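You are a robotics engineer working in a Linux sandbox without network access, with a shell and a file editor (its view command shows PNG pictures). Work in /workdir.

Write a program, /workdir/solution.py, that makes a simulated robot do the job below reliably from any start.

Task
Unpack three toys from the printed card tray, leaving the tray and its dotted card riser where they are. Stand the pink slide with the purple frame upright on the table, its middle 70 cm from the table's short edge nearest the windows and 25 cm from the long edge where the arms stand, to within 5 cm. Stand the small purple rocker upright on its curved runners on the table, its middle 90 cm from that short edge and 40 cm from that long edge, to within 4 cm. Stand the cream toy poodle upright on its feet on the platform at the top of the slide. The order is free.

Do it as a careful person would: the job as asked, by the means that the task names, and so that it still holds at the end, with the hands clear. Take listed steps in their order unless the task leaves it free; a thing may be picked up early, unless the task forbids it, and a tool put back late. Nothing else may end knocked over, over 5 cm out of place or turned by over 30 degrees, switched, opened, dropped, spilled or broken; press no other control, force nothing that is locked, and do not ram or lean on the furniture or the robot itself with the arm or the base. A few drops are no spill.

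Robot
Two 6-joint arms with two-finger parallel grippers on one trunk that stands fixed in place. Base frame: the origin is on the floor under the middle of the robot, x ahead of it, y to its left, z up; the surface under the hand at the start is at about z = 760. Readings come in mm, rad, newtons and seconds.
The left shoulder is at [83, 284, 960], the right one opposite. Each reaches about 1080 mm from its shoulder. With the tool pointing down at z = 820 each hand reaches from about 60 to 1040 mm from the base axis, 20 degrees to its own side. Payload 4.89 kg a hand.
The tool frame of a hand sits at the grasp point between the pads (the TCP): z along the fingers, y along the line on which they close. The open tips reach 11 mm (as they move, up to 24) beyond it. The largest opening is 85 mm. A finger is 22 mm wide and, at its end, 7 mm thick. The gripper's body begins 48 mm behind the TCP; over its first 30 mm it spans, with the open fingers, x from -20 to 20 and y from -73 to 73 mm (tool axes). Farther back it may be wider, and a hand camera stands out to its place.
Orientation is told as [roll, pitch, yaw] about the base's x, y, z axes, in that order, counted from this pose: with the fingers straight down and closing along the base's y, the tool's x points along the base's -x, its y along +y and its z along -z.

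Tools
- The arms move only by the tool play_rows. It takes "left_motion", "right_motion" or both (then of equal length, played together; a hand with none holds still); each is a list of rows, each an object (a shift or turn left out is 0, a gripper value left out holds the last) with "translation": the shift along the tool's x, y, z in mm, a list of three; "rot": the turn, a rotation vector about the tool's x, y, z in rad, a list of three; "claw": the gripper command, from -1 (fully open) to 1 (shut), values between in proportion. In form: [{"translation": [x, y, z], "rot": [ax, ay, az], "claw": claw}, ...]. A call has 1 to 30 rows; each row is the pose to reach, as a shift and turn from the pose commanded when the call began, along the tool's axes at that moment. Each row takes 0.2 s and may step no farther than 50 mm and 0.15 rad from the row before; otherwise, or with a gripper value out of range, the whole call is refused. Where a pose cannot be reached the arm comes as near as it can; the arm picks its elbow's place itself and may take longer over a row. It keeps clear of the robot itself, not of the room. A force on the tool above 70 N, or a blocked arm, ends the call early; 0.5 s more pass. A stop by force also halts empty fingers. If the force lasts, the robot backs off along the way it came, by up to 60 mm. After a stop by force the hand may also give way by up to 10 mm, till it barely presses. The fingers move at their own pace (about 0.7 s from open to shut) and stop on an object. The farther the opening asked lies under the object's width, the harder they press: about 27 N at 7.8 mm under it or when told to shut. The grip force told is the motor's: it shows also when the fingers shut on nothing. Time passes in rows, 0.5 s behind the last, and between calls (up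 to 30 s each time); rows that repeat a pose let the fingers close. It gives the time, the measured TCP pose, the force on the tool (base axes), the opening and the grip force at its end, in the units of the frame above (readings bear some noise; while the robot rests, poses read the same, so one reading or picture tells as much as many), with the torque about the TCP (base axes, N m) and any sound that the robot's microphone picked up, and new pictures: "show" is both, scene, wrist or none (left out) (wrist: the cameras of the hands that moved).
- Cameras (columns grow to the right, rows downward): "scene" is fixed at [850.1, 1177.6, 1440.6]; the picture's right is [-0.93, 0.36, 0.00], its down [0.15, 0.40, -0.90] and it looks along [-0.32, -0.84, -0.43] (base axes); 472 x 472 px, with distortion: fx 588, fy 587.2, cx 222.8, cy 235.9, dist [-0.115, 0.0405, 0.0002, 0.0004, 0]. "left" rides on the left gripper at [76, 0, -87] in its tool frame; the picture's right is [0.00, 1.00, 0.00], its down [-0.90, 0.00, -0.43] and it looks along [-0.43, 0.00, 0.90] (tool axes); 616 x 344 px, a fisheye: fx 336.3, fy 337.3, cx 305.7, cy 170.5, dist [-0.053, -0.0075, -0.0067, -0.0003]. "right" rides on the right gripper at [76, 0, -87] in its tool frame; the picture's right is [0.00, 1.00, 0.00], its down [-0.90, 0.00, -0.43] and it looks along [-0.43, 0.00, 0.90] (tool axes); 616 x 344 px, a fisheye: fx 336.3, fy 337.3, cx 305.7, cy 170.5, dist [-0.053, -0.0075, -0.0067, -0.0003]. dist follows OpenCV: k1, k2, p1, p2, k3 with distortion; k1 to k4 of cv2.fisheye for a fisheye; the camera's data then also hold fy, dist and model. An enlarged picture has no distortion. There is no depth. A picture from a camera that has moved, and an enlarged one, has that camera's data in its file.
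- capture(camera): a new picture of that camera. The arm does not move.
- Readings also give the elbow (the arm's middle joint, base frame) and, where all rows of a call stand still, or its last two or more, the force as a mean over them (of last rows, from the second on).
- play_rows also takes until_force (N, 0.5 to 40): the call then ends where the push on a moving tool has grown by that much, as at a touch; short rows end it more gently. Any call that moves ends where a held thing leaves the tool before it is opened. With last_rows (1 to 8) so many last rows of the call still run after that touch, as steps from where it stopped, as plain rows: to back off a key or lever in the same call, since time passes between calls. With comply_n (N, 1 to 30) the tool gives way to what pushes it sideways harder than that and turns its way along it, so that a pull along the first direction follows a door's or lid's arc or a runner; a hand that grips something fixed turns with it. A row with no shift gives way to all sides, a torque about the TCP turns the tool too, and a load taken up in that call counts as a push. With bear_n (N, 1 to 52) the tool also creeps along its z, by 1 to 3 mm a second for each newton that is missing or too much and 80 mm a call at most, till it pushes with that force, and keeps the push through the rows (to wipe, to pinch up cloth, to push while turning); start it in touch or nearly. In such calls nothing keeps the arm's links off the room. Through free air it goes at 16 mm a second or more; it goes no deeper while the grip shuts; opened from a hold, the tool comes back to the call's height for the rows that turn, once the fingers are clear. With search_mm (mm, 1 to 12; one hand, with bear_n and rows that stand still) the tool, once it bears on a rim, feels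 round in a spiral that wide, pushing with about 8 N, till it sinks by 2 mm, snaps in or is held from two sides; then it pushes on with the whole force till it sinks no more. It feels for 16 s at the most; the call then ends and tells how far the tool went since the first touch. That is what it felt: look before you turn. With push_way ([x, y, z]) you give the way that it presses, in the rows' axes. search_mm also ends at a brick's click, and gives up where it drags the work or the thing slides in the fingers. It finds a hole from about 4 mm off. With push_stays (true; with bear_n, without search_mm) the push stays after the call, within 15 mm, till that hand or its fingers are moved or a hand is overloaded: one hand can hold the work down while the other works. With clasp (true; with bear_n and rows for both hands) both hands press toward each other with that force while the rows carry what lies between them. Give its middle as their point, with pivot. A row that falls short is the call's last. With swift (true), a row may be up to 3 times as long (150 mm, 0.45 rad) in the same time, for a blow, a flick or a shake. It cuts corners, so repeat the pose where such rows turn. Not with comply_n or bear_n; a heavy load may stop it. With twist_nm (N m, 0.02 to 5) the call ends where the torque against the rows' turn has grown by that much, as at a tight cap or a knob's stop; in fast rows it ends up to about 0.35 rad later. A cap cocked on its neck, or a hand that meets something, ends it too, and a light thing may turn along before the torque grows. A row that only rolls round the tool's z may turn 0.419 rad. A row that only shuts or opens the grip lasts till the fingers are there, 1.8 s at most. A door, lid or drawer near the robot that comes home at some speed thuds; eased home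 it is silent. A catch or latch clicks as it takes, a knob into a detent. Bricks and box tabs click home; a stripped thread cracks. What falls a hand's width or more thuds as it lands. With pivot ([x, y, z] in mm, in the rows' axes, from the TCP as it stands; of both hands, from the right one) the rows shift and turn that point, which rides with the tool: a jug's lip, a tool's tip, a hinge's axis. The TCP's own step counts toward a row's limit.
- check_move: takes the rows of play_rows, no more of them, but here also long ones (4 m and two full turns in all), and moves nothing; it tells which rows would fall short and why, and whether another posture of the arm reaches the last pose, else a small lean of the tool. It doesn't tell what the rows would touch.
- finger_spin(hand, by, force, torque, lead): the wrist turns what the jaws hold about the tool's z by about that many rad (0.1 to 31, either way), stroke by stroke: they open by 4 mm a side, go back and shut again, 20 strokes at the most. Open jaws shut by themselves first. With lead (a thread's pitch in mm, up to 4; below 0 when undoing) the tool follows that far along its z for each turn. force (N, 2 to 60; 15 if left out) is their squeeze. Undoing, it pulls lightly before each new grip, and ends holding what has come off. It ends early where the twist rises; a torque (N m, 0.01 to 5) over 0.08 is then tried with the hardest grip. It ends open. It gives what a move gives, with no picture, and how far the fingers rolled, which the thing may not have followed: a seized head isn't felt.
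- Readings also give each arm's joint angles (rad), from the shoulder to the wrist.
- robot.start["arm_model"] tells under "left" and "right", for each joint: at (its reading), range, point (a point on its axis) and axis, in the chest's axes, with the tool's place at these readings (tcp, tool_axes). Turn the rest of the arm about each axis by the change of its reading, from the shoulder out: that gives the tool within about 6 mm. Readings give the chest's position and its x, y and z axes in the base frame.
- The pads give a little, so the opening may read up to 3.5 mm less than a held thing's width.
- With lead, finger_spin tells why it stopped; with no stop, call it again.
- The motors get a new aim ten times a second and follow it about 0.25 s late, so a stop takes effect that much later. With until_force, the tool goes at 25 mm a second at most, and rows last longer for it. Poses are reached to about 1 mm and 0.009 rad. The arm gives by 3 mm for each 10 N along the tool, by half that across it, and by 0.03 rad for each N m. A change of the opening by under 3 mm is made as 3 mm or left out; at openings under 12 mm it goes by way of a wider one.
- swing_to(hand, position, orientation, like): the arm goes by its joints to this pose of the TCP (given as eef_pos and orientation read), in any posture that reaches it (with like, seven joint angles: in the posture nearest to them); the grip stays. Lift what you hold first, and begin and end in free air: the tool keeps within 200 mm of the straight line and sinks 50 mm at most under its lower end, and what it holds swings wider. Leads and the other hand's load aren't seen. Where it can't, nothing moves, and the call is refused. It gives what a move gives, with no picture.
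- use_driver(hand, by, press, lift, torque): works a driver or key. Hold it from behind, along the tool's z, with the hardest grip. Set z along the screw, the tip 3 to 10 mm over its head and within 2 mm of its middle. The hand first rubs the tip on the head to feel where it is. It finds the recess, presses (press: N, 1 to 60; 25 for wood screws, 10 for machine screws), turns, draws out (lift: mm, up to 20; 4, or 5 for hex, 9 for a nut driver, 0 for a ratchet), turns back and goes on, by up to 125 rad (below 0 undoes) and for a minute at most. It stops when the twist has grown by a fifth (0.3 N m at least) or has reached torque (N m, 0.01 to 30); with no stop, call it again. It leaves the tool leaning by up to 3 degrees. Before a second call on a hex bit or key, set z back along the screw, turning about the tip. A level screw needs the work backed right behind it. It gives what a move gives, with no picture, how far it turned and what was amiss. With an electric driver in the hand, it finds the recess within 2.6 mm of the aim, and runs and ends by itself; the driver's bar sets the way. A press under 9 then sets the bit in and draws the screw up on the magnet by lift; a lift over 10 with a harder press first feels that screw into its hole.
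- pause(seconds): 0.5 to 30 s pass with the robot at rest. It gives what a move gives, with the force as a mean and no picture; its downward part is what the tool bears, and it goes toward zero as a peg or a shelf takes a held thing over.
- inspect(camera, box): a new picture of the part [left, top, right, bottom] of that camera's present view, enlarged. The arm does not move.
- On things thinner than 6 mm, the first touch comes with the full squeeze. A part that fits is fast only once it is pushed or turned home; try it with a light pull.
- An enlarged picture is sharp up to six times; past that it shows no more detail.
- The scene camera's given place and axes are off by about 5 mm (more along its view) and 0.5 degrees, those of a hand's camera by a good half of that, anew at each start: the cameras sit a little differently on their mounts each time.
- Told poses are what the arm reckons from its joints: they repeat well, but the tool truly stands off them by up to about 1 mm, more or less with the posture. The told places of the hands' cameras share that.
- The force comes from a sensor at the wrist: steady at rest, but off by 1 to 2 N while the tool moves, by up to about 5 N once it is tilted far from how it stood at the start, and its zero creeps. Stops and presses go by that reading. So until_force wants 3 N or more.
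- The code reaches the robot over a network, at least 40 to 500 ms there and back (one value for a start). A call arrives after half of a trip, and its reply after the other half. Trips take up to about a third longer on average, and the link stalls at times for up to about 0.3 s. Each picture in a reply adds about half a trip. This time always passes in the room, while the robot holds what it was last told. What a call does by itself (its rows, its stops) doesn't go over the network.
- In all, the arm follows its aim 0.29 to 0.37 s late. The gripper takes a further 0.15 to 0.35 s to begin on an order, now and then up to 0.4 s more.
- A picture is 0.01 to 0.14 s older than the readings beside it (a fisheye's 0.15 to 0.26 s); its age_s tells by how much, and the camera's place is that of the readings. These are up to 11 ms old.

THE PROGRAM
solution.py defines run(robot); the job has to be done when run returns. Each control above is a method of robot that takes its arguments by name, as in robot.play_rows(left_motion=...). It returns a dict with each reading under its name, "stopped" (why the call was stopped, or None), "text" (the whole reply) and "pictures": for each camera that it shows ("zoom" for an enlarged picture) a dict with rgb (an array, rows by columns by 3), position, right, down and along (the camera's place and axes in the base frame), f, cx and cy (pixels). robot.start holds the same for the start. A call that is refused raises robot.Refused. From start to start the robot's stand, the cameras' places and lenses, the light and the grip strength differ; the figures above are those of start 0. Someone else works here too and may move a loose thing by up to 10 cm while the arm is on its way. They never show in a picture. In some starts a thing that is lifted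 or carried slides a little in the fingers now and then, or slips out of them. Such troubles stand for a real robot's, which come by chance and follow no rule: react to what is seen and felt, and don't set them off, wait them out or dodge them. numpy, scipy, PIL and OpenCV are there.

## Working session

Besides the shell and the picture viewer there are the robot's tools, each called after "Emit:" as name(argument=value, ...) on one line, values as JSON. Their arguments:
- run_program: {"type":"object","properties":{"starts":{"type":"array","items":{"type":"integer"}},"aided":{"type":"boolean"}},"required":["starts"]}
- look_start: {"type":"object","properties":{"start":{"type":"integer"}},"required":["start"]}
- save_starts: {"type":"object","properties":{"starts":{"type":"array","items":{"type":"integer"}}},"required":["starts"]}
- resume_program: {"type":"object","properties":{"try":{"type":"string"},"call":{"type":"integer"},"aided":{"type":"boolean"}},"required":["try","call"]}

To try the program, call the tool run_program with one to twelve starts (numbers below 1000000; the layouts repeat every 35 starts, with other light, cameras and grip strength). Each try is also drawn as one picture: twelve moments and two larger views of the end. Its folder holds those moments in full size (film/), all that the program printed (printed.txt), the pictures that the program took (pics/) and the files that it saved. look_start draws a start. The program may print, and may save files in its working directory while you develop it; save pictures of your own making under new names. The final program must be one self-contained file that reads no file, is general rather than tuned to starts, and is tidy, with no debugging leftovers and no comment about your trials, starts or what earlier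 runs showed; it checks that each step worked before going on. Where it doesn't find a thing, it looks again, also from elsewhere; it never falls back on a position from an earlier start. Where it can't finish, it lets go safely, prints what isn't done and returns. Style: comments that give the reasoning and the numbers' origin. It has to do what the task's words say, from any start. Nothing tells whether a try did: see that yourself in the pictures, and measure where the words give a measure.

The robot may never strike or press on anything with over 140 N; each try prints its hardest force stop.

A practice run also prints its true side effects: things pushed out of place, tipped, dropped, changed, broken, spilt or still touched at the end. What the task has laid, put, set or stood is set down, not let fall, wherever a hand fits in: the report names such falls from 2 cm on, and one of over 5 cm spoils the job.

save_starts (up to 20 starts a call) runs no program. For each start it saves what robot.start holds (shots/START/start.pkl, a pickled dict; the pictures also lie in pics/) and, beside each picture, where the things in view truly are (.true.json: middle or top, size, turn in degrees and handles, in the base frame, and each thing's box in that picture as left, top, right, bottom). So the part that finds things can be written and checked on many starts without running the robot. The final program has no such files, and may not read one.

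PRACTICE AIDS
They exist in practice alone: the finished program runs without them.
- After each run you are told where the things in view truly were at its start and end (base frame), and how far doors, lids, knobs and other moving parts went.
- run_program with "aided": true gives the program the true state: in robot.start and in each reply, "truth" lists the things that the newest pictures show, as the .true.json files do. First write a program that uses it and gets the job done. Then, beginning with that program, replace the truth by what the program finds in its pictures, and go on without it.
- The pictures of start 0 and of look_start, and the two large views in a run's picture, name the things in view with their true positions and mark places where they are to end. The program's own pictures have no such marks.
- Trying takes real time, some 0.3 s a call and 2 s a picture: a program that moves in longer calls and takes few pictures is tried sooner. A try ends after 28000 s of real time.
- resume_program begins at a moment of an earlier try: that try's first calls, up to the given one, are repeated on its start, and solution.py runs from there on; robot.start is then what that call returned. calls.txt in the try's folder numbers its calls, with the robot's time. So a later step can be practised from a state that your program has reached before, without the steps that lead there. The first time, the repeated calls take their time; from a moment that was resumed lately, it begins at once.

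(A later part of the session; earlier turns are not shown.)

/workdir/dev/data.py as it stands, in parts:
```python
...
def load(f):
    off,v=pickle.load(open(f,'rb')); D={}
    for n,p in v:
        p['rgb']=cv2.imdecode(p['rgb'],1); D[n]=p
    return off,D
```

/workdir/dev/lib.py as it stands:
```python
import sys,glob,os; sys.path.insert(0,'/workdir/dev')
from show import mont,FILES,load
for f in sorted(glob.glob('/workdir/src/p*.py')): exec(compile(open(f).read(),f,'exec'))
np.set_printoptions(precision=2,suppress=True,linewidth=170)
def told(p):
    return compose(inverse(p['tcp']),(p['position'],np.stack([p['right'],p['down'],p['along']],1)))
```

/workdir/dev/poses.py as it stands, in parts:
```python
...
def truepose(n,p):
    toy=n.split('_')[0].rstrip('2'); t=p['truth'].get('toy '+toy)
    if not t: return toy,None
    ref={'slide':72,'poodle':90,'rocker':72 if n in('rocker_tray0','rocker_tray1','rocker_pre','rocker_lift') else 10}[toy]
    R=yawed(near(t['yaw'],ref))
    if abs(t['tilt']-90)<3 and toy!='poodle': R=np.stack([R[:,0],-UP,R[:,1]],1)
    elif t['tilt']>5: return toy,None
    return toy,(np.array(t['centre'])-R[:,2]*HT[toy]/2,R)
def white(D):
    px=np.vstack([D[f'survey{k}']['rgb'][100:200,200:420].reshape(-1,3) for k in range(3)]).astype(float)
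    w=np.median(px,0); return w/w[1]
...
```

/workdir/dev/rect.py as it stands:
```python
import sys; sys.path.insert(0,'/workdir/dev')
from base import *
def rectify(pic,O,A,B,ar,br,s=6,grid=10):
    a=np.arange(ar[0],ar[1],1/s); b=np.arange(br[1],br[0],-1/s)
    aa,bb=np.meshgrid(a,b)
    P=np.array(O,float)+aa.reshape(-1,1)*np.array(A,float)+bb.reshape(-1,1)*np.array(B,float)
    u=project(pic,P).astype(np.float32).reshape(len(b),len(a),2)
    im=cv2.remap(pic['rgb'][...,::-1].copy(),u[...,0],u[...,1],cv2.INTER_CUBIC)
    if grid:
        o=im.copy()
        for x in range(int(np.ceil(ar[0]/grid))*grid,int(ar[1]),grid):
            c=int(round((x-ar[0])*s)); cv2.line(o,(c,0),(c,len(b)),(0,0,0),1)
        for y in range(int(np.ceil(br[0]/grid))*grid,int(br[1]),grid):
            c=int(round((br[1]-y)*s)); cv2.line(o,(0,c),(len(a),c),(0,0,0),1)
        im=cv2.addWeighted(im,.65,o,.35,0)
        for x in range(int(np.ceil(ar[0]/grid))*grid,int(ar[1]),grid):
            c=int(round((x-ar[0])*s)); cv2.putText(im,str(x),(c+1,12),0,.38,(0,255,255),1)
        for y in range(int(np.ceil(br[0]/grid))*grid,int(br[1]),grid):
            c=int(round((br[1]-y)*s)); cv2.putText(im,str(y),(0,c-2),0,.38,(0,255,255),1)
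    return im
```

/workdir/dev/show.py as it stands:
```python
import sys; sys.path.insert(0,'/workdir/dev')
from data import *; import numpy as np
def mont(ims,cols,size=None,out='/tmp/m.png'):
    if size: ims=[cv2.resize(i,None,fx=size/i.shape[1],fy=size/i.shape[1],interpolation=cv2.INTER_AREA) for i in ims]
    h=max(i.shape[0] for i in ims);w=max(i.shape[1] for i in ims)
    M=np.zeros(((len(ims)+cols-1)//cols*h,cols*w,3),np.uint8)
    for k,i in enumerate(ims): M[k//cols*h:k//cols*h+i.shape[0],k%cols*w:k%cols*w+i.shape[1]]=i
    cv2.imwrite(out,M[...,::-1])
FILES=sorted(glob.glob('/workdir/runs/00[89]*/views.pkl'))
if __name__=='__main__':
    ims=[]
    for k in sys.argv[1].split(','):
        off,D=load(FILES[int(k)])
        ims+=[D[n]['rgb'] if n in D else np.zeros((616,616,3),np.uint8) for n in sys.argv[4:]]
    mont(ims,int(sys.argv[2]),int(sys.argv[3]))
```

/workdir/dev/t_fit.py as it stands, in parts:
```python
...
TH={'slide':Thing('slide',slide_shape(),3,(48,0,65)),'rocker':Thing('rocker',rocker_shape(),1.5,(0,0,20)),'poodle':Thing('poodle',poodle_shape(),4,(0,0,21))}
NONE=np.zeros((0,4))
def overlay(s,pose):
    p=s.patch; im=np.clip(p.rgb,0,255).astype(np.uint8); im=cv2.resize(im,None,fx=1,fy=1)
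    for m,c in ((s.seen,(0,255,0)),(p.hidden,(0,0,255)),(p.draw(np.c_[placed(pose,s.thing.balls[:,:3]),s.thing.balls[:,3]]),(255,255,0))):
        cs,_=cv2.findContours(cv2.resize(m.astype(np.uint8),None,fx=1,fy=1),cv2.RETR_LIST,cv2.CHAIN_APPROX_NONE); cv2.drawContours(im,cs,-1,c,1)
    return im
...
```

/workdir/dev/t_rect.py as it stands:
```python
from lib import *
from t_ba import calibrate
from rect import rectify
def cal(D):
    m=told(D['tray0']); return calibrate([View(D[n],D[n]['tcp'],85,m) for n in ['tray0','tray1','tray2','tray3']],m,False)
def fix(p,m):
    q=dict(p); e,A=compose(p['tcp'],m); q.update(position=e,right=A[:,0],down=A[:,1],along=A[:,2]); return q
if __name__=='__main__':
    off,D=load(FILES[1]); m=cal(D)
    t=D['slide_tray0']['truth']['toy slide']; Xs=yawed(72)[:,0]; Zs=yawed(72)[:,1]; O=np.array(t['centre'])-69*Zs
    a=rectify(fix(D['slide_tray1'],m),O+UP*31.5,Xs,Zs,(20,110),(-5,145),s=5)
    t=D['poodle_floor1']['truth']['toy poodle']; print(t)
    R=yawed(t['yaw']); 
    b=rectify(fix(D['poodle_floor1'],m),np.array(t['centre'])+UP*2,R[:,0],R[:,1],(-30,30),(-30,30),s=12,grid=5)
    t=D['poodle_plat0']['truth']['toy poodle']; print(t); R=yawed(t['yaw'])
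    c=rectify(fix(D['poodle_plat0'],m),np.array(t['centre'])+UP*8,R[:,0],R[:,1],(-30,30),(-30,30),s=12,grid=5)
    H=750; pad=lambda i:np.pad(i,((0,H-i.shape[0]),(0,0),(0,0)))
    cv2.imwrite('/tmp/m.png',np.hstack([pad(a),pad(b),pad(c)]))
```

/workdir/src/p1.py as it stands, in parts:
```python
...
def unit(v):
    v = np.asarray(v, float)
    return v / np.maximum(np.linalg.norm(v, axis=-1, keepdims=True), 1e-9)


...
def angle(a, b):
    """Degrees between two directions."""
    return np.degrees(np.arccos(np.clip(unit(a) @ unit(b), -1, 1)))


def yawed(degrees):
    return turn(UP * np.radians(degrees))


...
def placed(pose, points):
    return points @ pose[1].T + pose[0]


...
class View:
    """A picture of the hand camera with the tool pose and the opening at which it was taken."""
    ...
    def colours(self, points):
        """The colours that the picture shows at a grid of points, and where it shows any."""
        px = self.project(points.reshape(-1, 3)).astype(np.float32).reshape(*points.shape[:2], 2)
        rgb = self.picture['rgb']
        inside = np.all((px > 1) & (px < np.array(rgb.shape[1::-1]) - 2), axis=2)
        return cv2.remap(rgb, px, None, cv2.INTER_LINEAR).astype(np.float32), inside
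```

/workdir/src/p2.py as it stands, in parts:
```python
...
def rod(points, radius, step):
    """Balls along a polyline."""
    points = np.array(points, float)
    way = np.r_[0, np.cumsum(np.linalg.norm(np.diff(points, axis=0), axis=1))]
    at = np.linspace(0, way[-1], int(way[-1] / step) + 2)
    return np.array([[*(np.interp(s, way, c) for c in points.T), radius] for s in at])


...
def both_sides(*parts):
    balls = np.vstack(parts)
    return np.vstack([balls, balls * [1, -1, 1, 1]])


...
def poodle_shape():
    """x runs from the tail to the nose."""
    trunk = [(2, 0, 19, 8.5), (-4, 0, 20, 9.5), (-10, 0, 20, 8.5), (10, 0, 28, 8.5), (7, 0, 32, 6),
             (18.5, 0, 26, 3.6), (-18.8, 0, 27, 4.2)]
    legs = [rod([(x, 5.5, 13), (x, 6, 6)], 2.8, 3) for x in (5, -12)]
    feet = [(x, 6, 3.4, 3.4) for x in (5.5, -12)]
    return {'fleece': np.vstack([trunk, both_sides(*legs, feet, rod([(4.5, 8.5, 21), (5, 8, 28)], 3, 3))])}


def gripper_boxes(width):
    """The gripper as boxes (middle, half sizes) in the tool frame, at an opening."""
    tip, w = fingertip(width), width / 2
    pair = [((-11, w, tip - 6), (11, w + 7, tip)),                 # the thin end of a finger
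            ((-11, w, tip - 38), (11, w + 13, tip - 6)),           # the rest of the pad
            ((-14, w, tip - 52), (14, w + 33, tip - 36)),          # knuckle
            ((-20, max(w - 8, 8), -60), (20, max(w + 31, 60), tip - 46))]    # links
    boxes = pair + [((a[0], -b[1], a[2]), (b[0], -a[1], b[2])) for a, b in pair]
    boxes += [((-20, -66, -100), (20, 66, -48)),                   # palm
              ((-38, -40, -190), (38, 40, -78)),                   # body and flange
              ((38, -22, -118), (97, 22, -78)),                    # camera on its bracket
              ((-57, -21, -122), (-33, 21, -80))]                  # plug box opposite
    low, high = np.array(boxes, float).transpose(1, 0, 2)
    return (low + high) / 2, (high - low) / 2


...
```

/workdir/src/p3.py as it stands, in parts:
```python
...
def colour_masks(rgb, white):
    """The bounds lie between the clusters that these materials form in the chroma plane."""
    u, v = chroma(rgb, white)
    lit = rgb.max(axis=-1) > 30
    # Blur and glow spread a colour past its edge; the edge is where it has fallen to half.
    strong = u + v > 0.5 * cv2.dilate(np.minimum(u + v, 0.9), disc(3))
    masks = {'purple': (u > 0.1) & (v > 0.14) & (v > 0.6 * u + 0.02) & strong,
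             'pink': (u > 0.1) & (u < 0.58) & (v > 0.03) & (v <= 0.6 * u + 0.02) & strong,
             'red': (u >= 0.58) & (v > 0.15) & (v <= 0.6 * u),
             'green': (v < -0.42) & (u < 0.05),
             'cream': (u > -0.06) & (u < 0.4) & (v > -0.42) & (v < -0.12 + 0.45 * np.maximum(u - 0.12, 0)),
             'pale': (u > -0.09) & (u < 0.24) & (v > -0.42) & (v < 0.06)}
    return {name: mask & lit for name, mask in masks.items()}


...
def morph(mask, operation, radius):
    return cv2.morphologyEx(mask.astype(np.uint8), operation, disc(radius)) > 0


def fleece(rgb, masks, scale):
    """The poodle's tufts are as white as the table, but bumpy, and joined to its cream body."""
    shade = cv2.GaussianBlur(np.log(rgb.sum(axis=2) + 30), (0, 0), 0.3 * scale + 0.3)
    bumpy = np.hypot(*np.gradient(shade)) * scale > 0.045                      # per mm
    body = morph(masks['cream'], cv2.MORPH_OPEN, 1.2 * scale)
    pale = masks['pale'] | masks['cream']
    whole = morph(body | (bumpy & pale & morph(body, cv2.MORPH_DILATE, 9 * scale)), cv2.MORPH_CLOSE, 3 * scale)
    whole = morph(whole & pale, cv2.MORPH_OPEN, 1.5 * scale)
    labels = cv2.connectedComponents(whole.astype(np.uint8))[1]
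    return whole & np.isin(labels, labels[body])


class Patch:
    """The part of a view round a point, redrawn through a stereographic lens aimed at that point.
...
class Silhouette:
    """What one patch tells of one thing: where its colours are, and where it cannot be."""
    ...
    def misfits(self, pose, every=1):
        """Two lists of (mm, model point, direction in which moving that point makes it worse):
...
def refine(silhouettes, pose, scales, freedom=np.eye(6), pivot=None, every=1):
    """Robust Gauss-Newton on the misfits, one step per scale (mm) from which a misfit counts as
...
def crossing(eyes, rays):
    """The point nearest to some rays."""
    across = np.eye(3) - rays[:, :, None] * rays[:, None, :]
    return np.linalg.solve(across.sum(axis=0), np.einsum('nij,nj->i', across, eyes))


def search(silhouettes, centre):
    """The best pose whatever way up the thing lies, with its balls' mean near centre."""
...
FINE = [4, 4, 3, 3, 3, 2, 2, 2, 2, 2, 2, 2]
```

View /tmp/m.png

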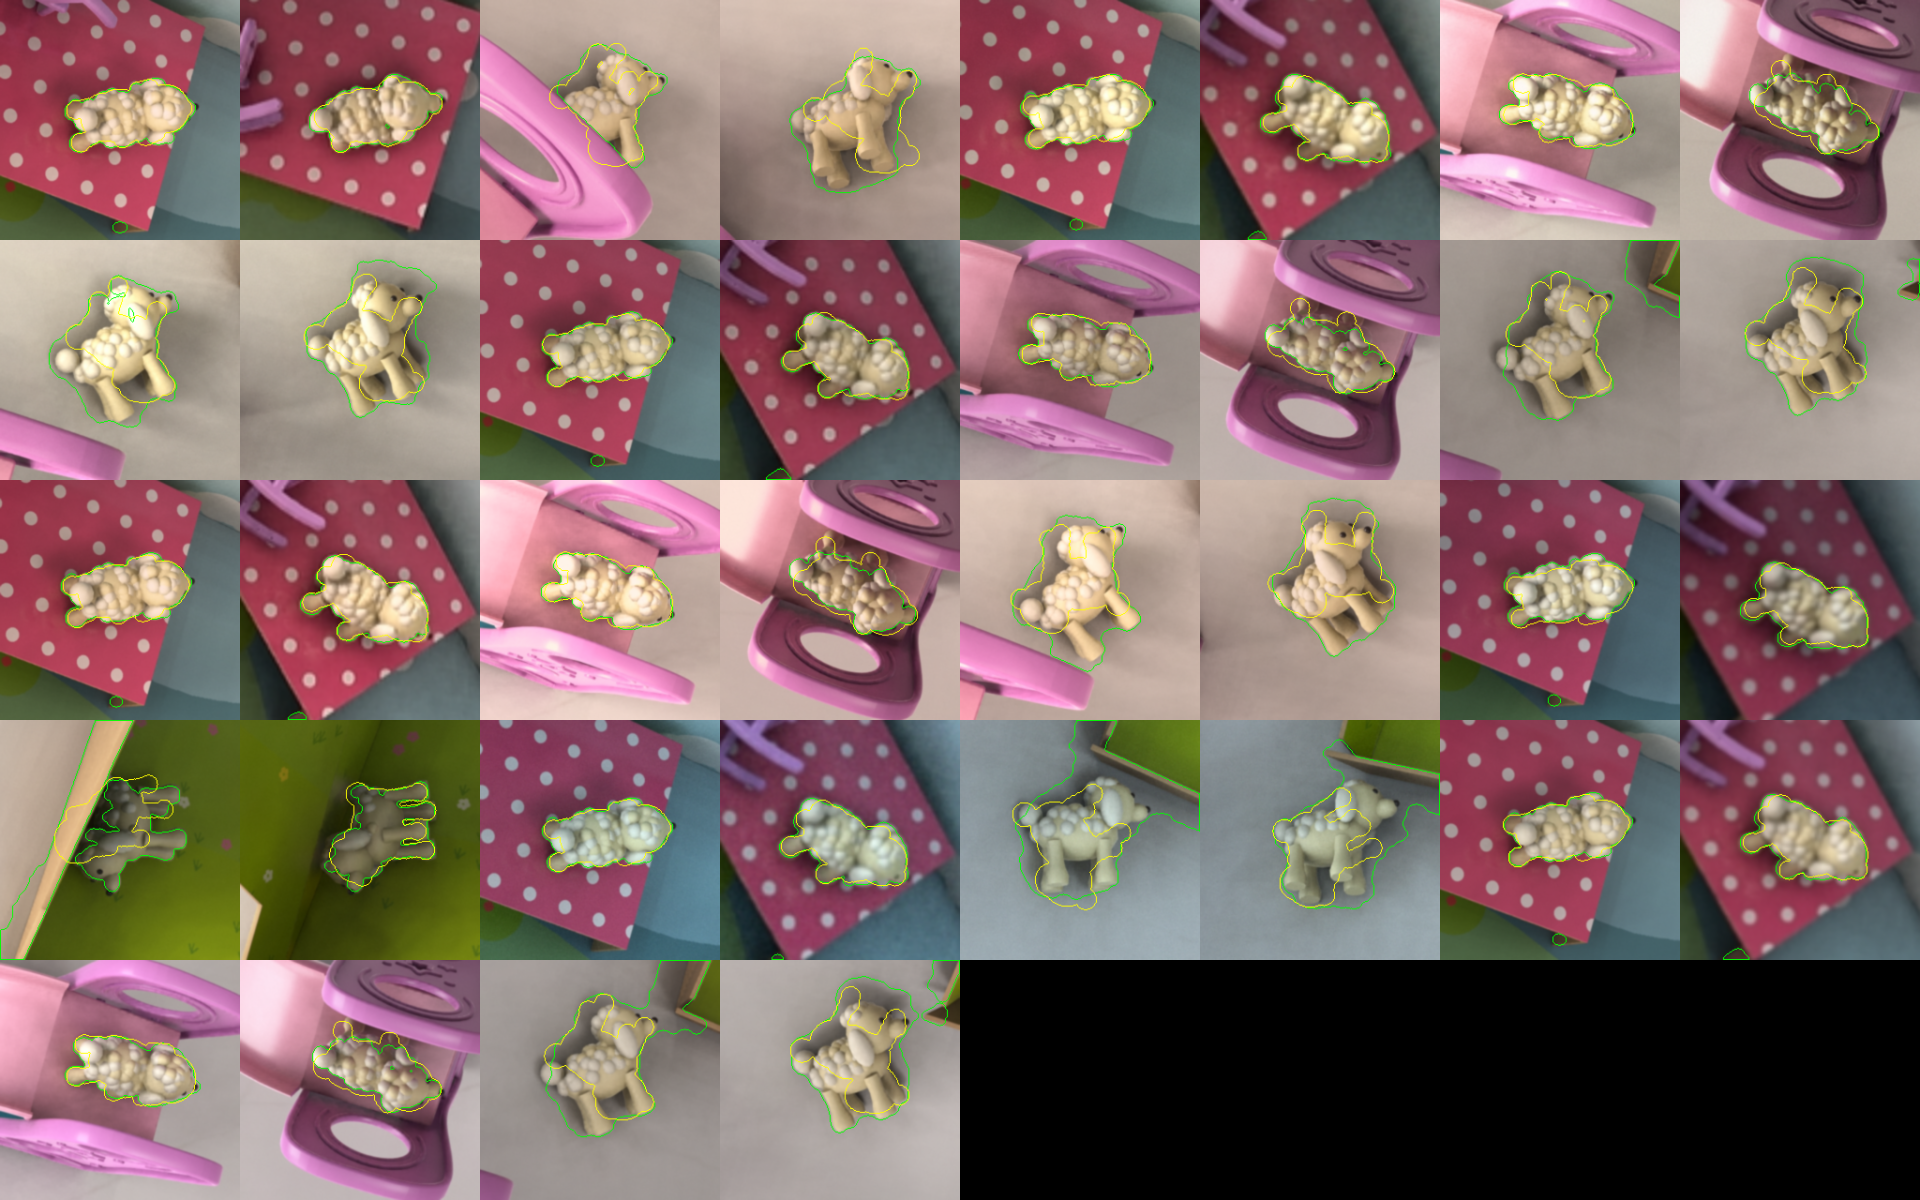

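```bash
cd /workdir && python3 - <<'E'
s=open('src/p3.py').read()
a=s.index("    shade = cv2"); b=s.index("    labels = cv2")
s=s[:a]+"""    shade = np.log(rgb.sum(axis=2) + 30)
    bumps = cv2.GaussianBlur(shade, (0, 0), 0.4 * scale) - cv2.GaussianBlur(shade, (0, 0), 2 * scale) > 0.035
    body = morph(masks['cream'], cv2.MORPH_OPEN, 1.2 * scale)
    pale = masks['pale'] | masks['cream']
    whole = morph(body | (bumps & pale & morph(body, cv2.MORPH_DILATE, 9 * scale)), cv2.MORPH_CLOSE, 2 * scale)
    whole = morph(whole & pale, cv2.MORPH_OPEN, 1.5 * scale)
"""+s[b:]
s=s.replace("'cream': (u > -0.06) & (u < 0.4) & (v > -0.42) & (v < -0.12 +","'cream': (u > -0.12) & (u < 0.4) & (v > -0.55) & (v < -0.13 +").replace("'green': (v < -0.42)","'green': (v < -0.55)").replace("(u > -0.09) & (u < 0.24) & (v > -0.42)","(u > -0.1) & (u < 0.24) & (v > -0.55)")
open('src/p3.py','w').write(s)
E
cd dev; cat > t_pm.py <<'E'
from t_fit import *
# refit poodle balls on views with known pose
data=[]
def mk(x):
    tr=[(x[4*i],0,x[4*i+1],x[4*i+2]) for i in range(7)]; a=x[28:]
    legs=[rod([(a[0],a[1],13),(a[2],a[3],6)],2.8,3),rod([(a[4],a[1],13),(a[5],a[3],6)],2.8,3)]
    feet=[(a[2],a[3],3.4,a[6]),(a[5],a[3],3.4,a[6])]
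    ears=[(a[7],a[8],a[9],3),(a[10],a[11],a[12],3),((a[7]+a[10])/2,(a[8]+a[11])/2+.4,(a[9]+a[12])/2,3.2)]
    return np.vstack([tr,both_sides(*legs,feet,ears)])
x0=np.r_[np.array([(2,19,8.5,0),(-4,20,9.5,0),(-10,20,8.5,0),(10,28,8.5,0),(7,32,6,0),(18.5,26,3.6,0),(-18.8,27,4.2,0)]).ravel(),5,5.5,5.5,6,-12,-12,3.4,4.5,8.5,21,5,8,28]
th=TH['poodle']
for f in FILES[1:]:
    off,D=load(f); m=cal(D); w=white(D)
    for n in ('poodle_tray0','poodle_plat0','poodle_floor0'):
        if n not in D or not D[n]['truth'].get('toy poodle'): continue
        t=D[n]['truth']['toy poodle']; c=np.array(t['centre']); names=[n,n[:-1]+'1']+(['poodle_pre'] if 'tray' in n else [])
        if t['tilt']>5 and c[2]>760 and 'start4' in f: continue
        P=[Patch(View(D[k],D[k]['tcp'],D[k]['width'],m),c,45,w) for k in names]
        O=NONE; sp=truepose('slide_table0',D[n])[1]
        if sp is not None and 'tray' not in n: b=TH['slide'].parts['purple']; O=np.c_[placed(sp,b[:,:3]),b[:,3]]
        S=[Silhouette(p,th,O) for p in P]
        if t['tilt']<5: T=truepose(n,D[n])[1]; fr=np.eye(6)[:,[0,1,5]]
        else: T=search(S,c)[0]; fr=np.eye(6); print(f[18:25],placed(T,UP*19)-c,angle(T[1][:,2],UP),T[1][2,0],np.degrees(np.arctan2(T[1][1,0],T[1][0,0])),t['yaw'])
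        data.append([S,T,fr])
x=x0
for it in range(3):
    for d in data: d[1],c=refine(d[0],d[1],FINE,d[2])
    def res(x):
        th.parts={'fleece':mk(x)}; r=[]
        for S,T,_ in data:
            for s in S:
                for mm,_,_ in s.misfits(T): r.append(np.sqrt(np.sum(mm**2/(4+mm**2))/len(mm)))
        return np.r_[r,(x-x0)*.03]
    from scipy.optimize import minimize
    o=minimize(lambda x:np.sum(res(x)**2),x,method='L-BFGS-B',options=dict(eps=.05,maxiter=12)); x=o.x; print(o.fun/len(data))
print(x[:28].reshape(7,4)[:,:3].round(1).tolist(),x[28:].round(1)); res(x)
mont([overlay(s,T) for S,T,_ in data for s in S][:32],8,240)
E
time python3 t_pm.py
```

```text
start11 [ 0.69 -0.53 -0.55] 100.34326264049311 0.16675841380475934 121.93531541100573 -59.0
start13 [ 0.22 -0.91  0.67] 96.21822088738608 0.197372310276296 121.16467797516859 -60.0
start2/ [ 0.38  0.02 -0.92] 98.40473793365047 0.19058045653227634 133.0428106537369 -48.0
start5/ [ 1.19 -0.56  0.08] 92.29242758668495 0.19302989473451174 94.43432035413271 -87.0
start7/ [-0.23  1.05 -0.25] 97.10700422820925 0.18830413742015747 117.94211973439837 -64.0
0.6880352574738363
0.38548322434241533
0.2417191041153584
[[0.5, 18.2, 3.7], [-4.2, 20.2, 5.0], [-8.0, 18.9, 1.9], [7.1, 33.6, 46.0], [7.5, 31.7, 4.6], [20.0, 25.8, -1.3], [-18.9, 27.3, 0.1]] [  2.2  -1.7   4.1   3.7  -9.2 -12.   -1.5   7.2   3.1  21.4   8.1   0.6  25.3]
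real	0m21.144s
user	0m26.666s
sys	0m0.477s
```

View /tmp/m.png

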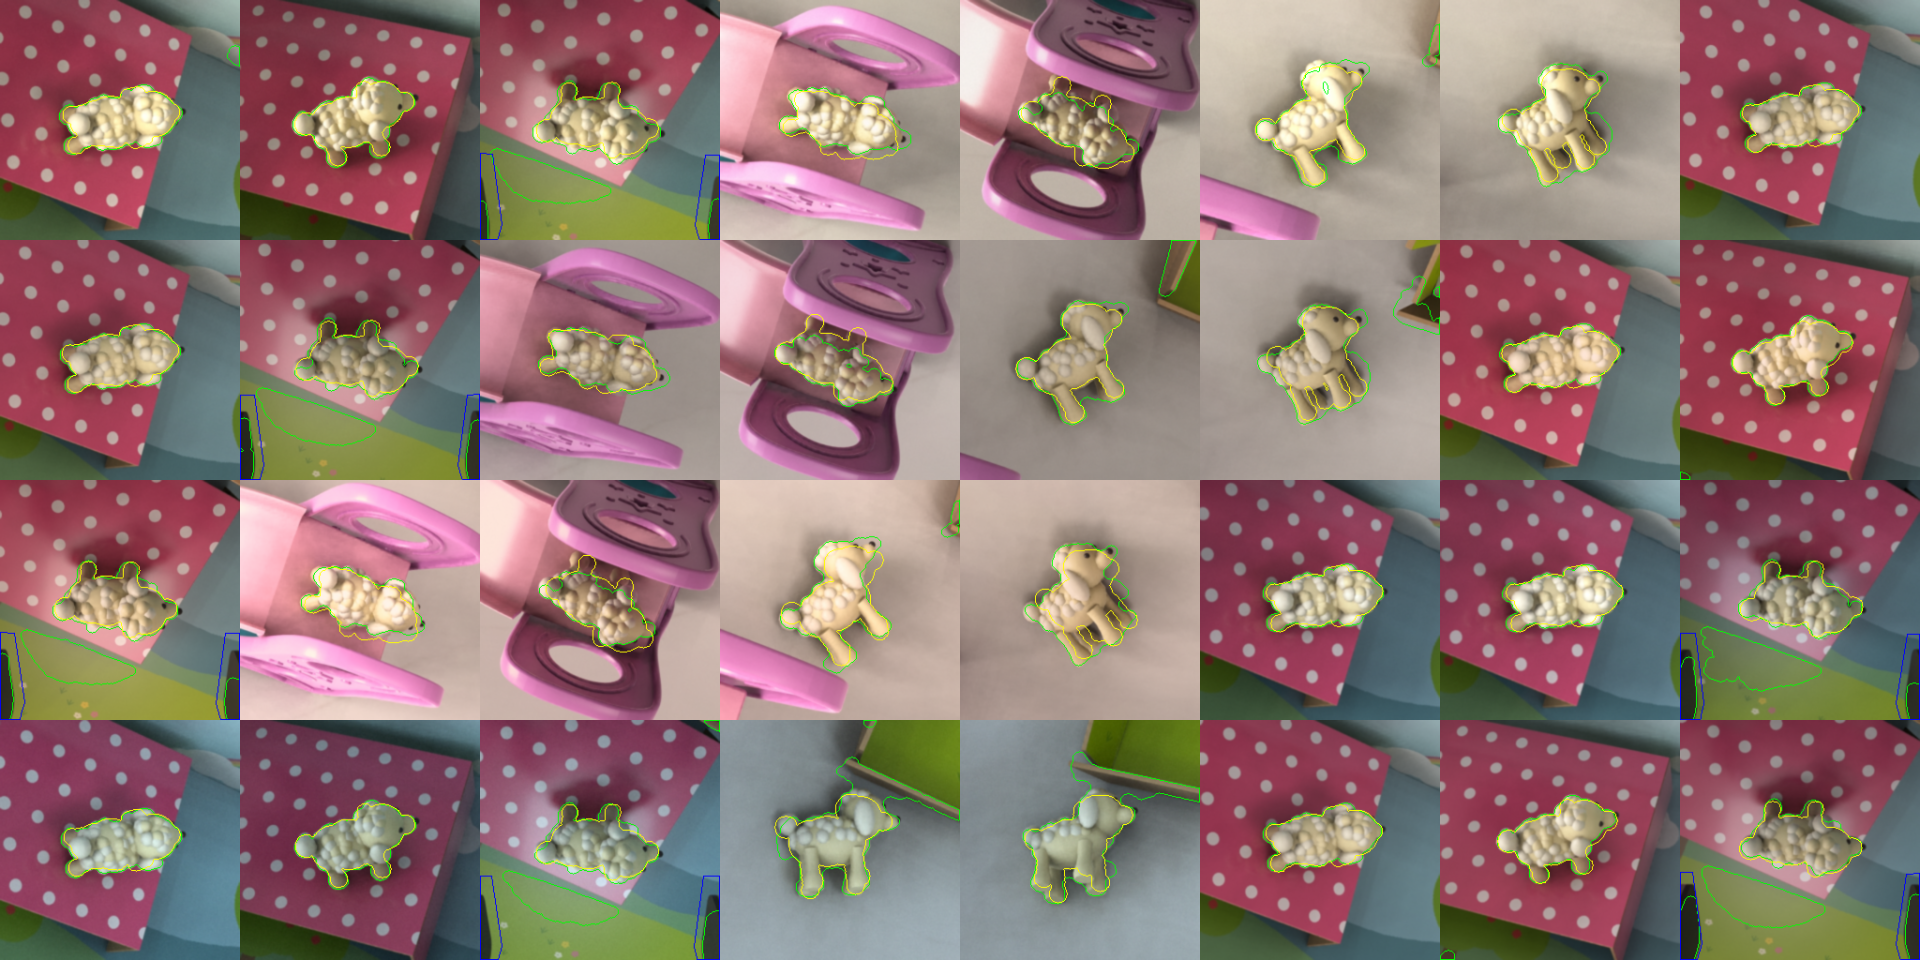

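```bash
cd /workdir/dev && sed -i "s/method='L-BFGS-B',/method='L-BFGS-B',bounds=[(a-b,a+b) for a,b in zip(x0,[2.5,2.5,1.2,0]*7+[2,1.5,2,1.5,2,2,.6]+[2]*6)],/; s/th.parts={'fleece':mk(x)}; r=\[\]/th.parts={'fleece':mk(x)}; th.balls=mk(x); r=[]/; s/P=\[Patch(View(D\[k\],D\[k\]\['tcp'\],D\[k\]\['width'\],m),c,45,w) for k in names\]/P=[Patch(View(D[k],D[k]['tcp'],D[k]['width'],m),c,36,w) for k in names]/; s/; print(f\[18:25\],placed.*$//" t_pm.py && python3 t_pm.py
```

```text
0.6156142062480313
0.6074247918671128
0.6060691637112632
[[3.8, 19.4, 7.3], [-4.2, 19.7, 10.4], [-11.0, 20.8, 8.1], [9.7, 29.1, 8.7], [7.1, 33.4, 6.1], [19.9, 27.0, 3.8], [-19.5, 27.3, 3.9]] [  4.9   4.    4.5   5.8 -12.  -12.4   3.9   5.    6.5  23.    7.    8.3  30. ]
```

```bash
cd /workdir && python3 - <<'E'
s=open('src/p2.py').read()
a=s.index("    trunk = ["); b=s.index("\n\ndef gripper_boxes")
s=s[:a]+"""    trunk = [(3.8, 0, 19.4, 7.3), (-4.2, 0, 19.7, 10.2), (-11, 0, 20.8, 8.1), (9.7, 0, 29.1, 8.7),
             (7.1, 0, 32.6, 6), (19.5, 0, 27, 3.7), (-19.3, 0, 27.3, 3.9)]
    legs = [rod([(x, 4.2, 13), (x, 5.8, 6)], 2.8, 3) for x in (4.7, -12.2)]
    feet = [(x, 5.8, 3.7, 3.7) for x in (4.6, -12.4)]
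    ears = rod([(4.5, 7.5, 22), (6.5, 8.3, 30)], 3, 4)
    return {'fleece': np.vstack([trunk, both_sides(*legs, feet, ears)])}
"""+s[b:]
open('src/p2.py','w').write(s)
E
cd dev; cat > t_tray.py <<'E'
from t_rect import *
off,D=load(FILES[2]); m=cal(D); t=D['tray0']['truth']['printed card tray']; R=yawed(72); O=np.array([*t['centre'][:2],762])
a=rectify(fix(D['survey3'],m),O,R[:,0],R[:,1],(-260,260),(-170,170),s=1.7,grid=20)
b=rectify(fix(D['tray1'],m),O,R[:,0],R[:,1],(-260,260),(-170,170),s=1.7,grid=20)
c=rectify(fix(D['tray2'],m),O+R[:,0]*-222,R[:,1],UP,(-170,170),(-20,120),s=2.6,grid=20)
d=rectify(fix(D['tray0'],m),O+UP*95,R[:,0],R[:,1],(-260,260),(-40,170),s=1.7,grid=20)
H=max(c.shape[0],d.shape[0]); pad=lambda i:np.pad(i,((0,H-i.shape[0]),(0,a.shape[1]-i.shape[1]),(0,0)))
cv2.imwrite('/tmp/m.png',np.vstack([np.hstack([a,b]),np.hstack([pad(c),pad(d)])]))
import json
for t in json.load(open(glob.glob('/workdir/start0/pics/*scene*true*')[0] if glob.glob('/workdir/start0/pics/*scene*true*') else glob.glob('/workdir/shots/0/pics/*scene*true*')[0])):
    if 'tray' in t['name'] or 'riser' in t['name']: print(t['name'],(R.T@(np.array(t.get('centre',t.get('top')))-[377,253,762])).round(),t.get('size'),t.get('yaw'),t.get('tilt'))
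E
python3 t_tray.py
```

```text
Traceback (most recent call last):
  File "/workdir/dev/t_tray.py", line 8, in <module>
    cv2.imwrite('/tmp/m.png',np.vstack([np.hstack([a,b]),np.hstack([pad(c),pad(d)])]))
                                                                    ~~~^^^
  File "/workdir/dev/t_tray.py", line 7, in <lambda>
    H=max(c.shape[0],d.shape[0]); pad=lambda i:np.pad(i,((0,H-i.shape[0]),(0,a.shape[1]-i.shape[1]),(0,0)))
                                               ~~~~~~^^^^^^^^^^^^^^^^^^^^^^^^^^^^^^^^^^^^^^^^^^^^^^^^^^^^^^
ValueError: index can't contain negative values
```

View /tmp/m.png

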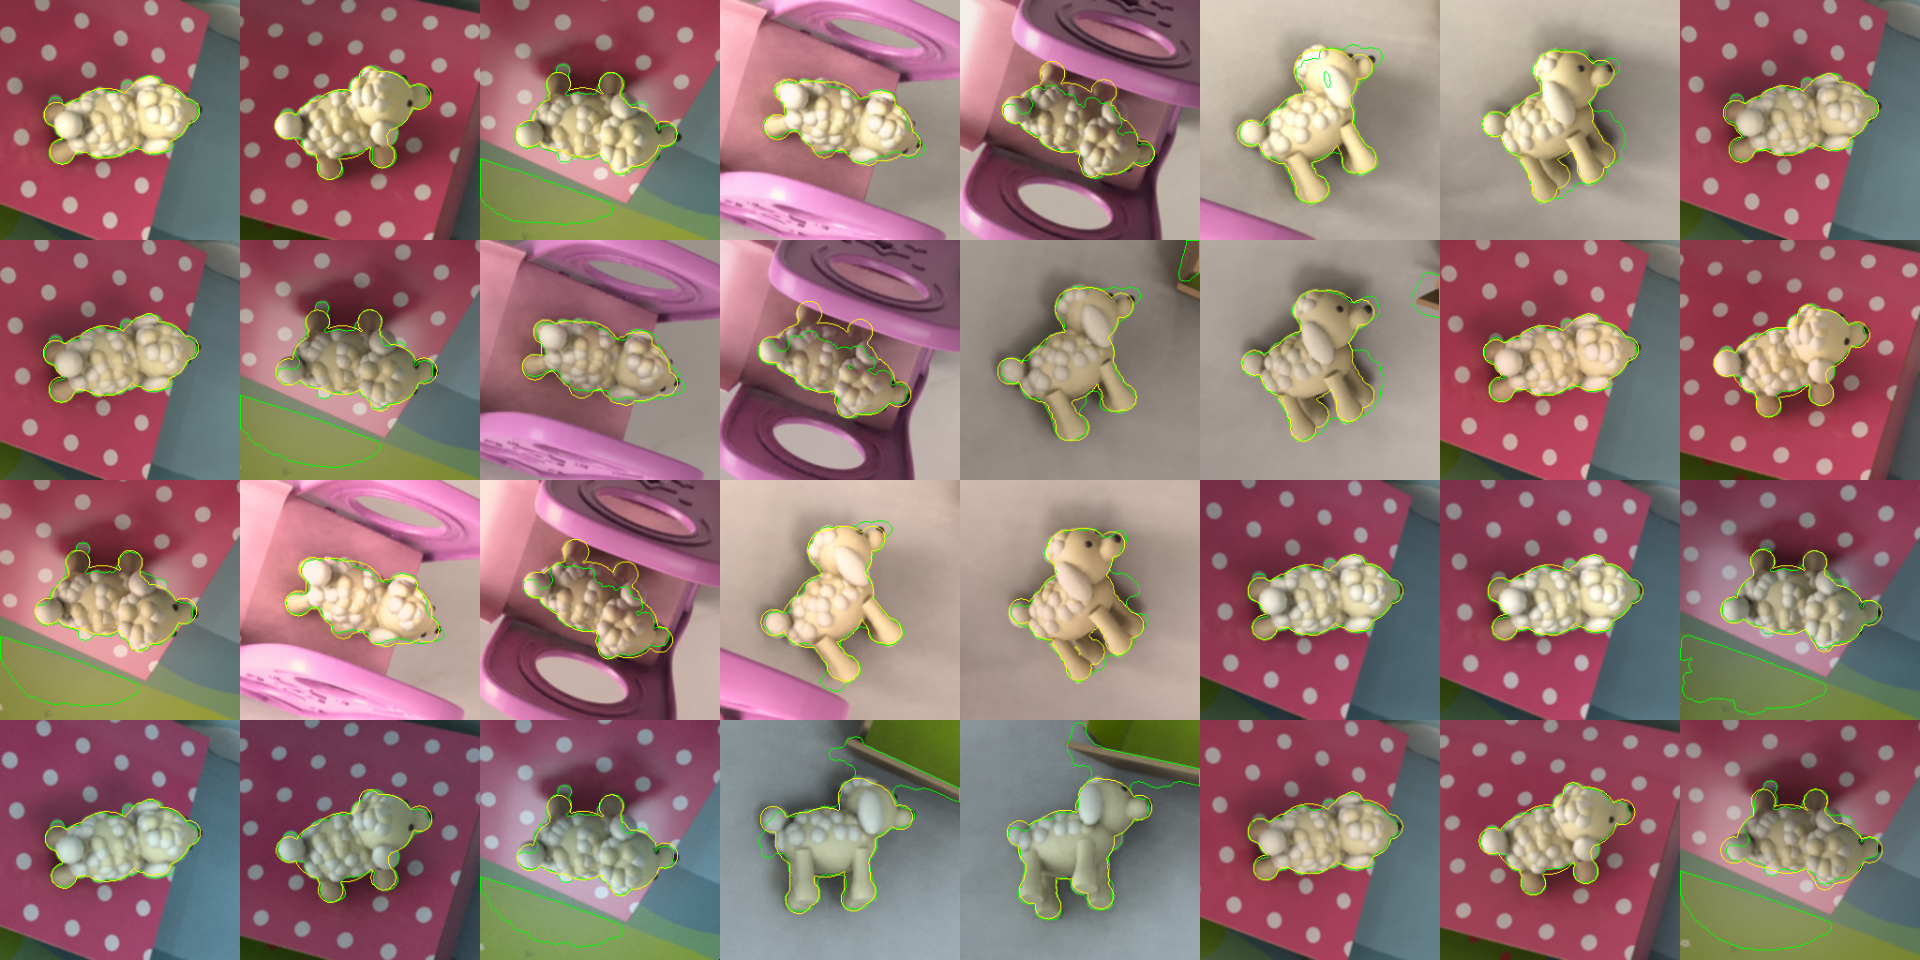

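```bash
cd /workdir/dev && sed -i 's/s=2.6,grid/s=2.55,grid/' t_tray.py && python3 t_tray.py
```

```text
Traceback (most recent call last):
  File "/workdir/dev/t_tray.py", line 11, in <module>
    if 'tray' in t['name'] or 'riser' in t['name']: print(t['name'],(R.T@(np.array(t.get('centre',t.get('top')))-[377,253,762])).round(),t.get('size'),t.get('yaw'),t.get('tilt'))
                 ~^^^^^^^^
TypeError: string indices must be integers, not 'str'
```

View /tmp/m.png

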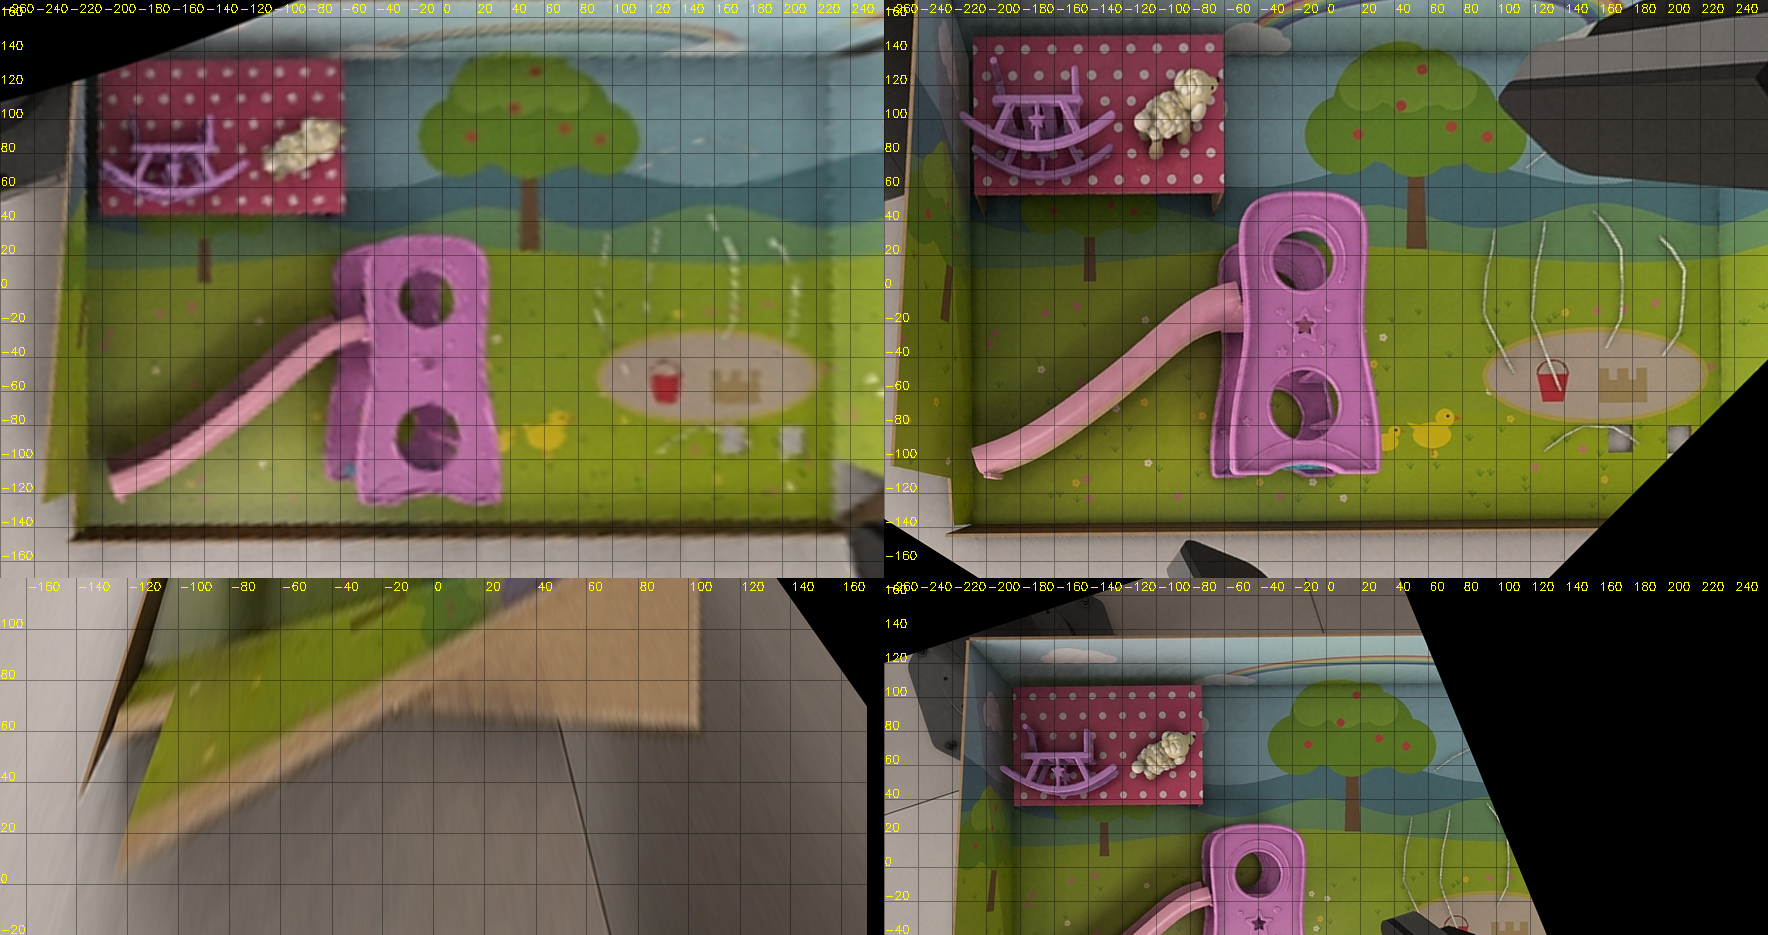

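```bash
cd /workdir/dev && cat > t_edge.py <<'E'
from t_rect import *
from poses import white
off,D=load(FILES[2]); m=cal(D); t=D['tray0']['truth']['printed card tray']; R=yawed(72); O=np.array([*t['centre'][:2],762])
for a,b in (((-235,-125),(-256,-103)),((-220,-148),(-224,-144))):
    E=np.array([fix(D[n],m)['position'] for n in('survey3','tray1')]); P=np.array([O+R@[*a,0],O+R@[*b,0]])
    print(R.T@(crossing(E,unit(P-E))-O), [(R.T@(e-O)).round() for e in E])
import json
J=json.load(open(glob.glob('/workdir/shots/0/pics/*scene*true*')[0])); J=J if isinstance(J,list) else [v for v in J.values() if isinstance(v,list)][0]
for t in J:
    if isinstance(t,dict) and ('tray' in t['name'] or 'riser' in t['name']): print(t['name'],(R.T@(np.array(t.get('centre',t.get('top')))-[377,253,762])).round(),t.get('size'),t.get('yaw'),t.get('tilt'))
def table_edge(views,start,across,span,length):
    best=[]
    for skew in np.arange(-8,8.1,1):
        n=yawed(skew)@across; along=np.cross(UP,n); s=np.arange(*span,2.)
        P=start+s[:,None,None]*n+np.linspace(-length/2,length/2,60)[None,:,None]*along
        prof=[]
        for v in views:
            rgb,ok=v.colours(P); g=np.log(rgb.sum(2)+20); d=np.abs(g[4:]-g[:-4]); ok=ok[4:]&ok[:-4]
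            prof.append(np.median(d*ok,axis=1))
        prof=cv2.GaussianBlur(np.array(prof),(5,1),1)
        sc=np.exp(np.log(prof+.003).mean(0)); k=sc.argmax(); far=np.abs(s[2:-2]-s[k+2])>25
        best.append((sc[k],sc[far].max(),skew,s[k+2],prof[:,k]))
    return max(best,key=lambda b:b[0])
for f in FILES:
    off,D=load(f); m=cal(D); V=[View(D[n],D[n]['tcp'],85,m) for n in('survey0','survey1')]
    a=table_edge(V,np.array([0,-550,760.]),X,(100,500),400); b=table_edge(V,np.array([a[3]+130,0,760.]),Y,(-1150,-700),180)
    print(off,'%.3f %.3f %d %d'%a[:4],a[4],'| %.3f %.3f %d %d'%b[:4],b[4])
E
python3 t_edge.py
```

```text
[-231.02 -106.58   75.8 ] [array([-211.,   -8.,  489.]), array([-132., -120.,  372.])]
[-219.64 -142.86   17.82] [array([-211.,   -8.,  489.]), array([-132., -120.,  372.])]
tray side flap [257.   7.  30.] None None None
tray front tab [ 250. -125.   12.] None None None
tray front flap [  10. -140.    9.] None None None
printed card tray [ 0.  0. 46.] [462.0, 275.0, 97.0] 72.0 0
tray corner tab [238. 144.  55.] None None None
[ 50. -50.   0.] 0.394 0.040 0 298 [0.34 0.45] | 0.760 0.043 -1 -952 [0.73 0.78]
[  0. -50.   0.] 0.395 0.031 0 244 [0.35 0.44] | 0.694 0.061 -1 -956 [0.7  0.68]
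[100.   0.   0.] 0.236 0.036 0 346 [0.18 0.3 ] | 0.198 0.070 -2 -902 [0.16 0.24]
[ 50. -50.   0.] 0.394 0.041 0 294 [0.32 0.48] | 0.758 0.044 -1 -952 [0.72 0.79]
[50.  0.  0.] 0.618 0.051 0 294 [0.47 0.8 ] | 0.882 0.040 0 -902 [0.8  0.97]
[0. 0. 0.] 0.230 0.031 0 248 [0.2  0.26] | 0.245 0.060 -1 -900 [0.18 0.32]
[ 50. -50.   0.] 0.204 0.029 0 298 [0.17 0.23] | 0.228 0.054 -2 -948 [0.2  0.26]
```

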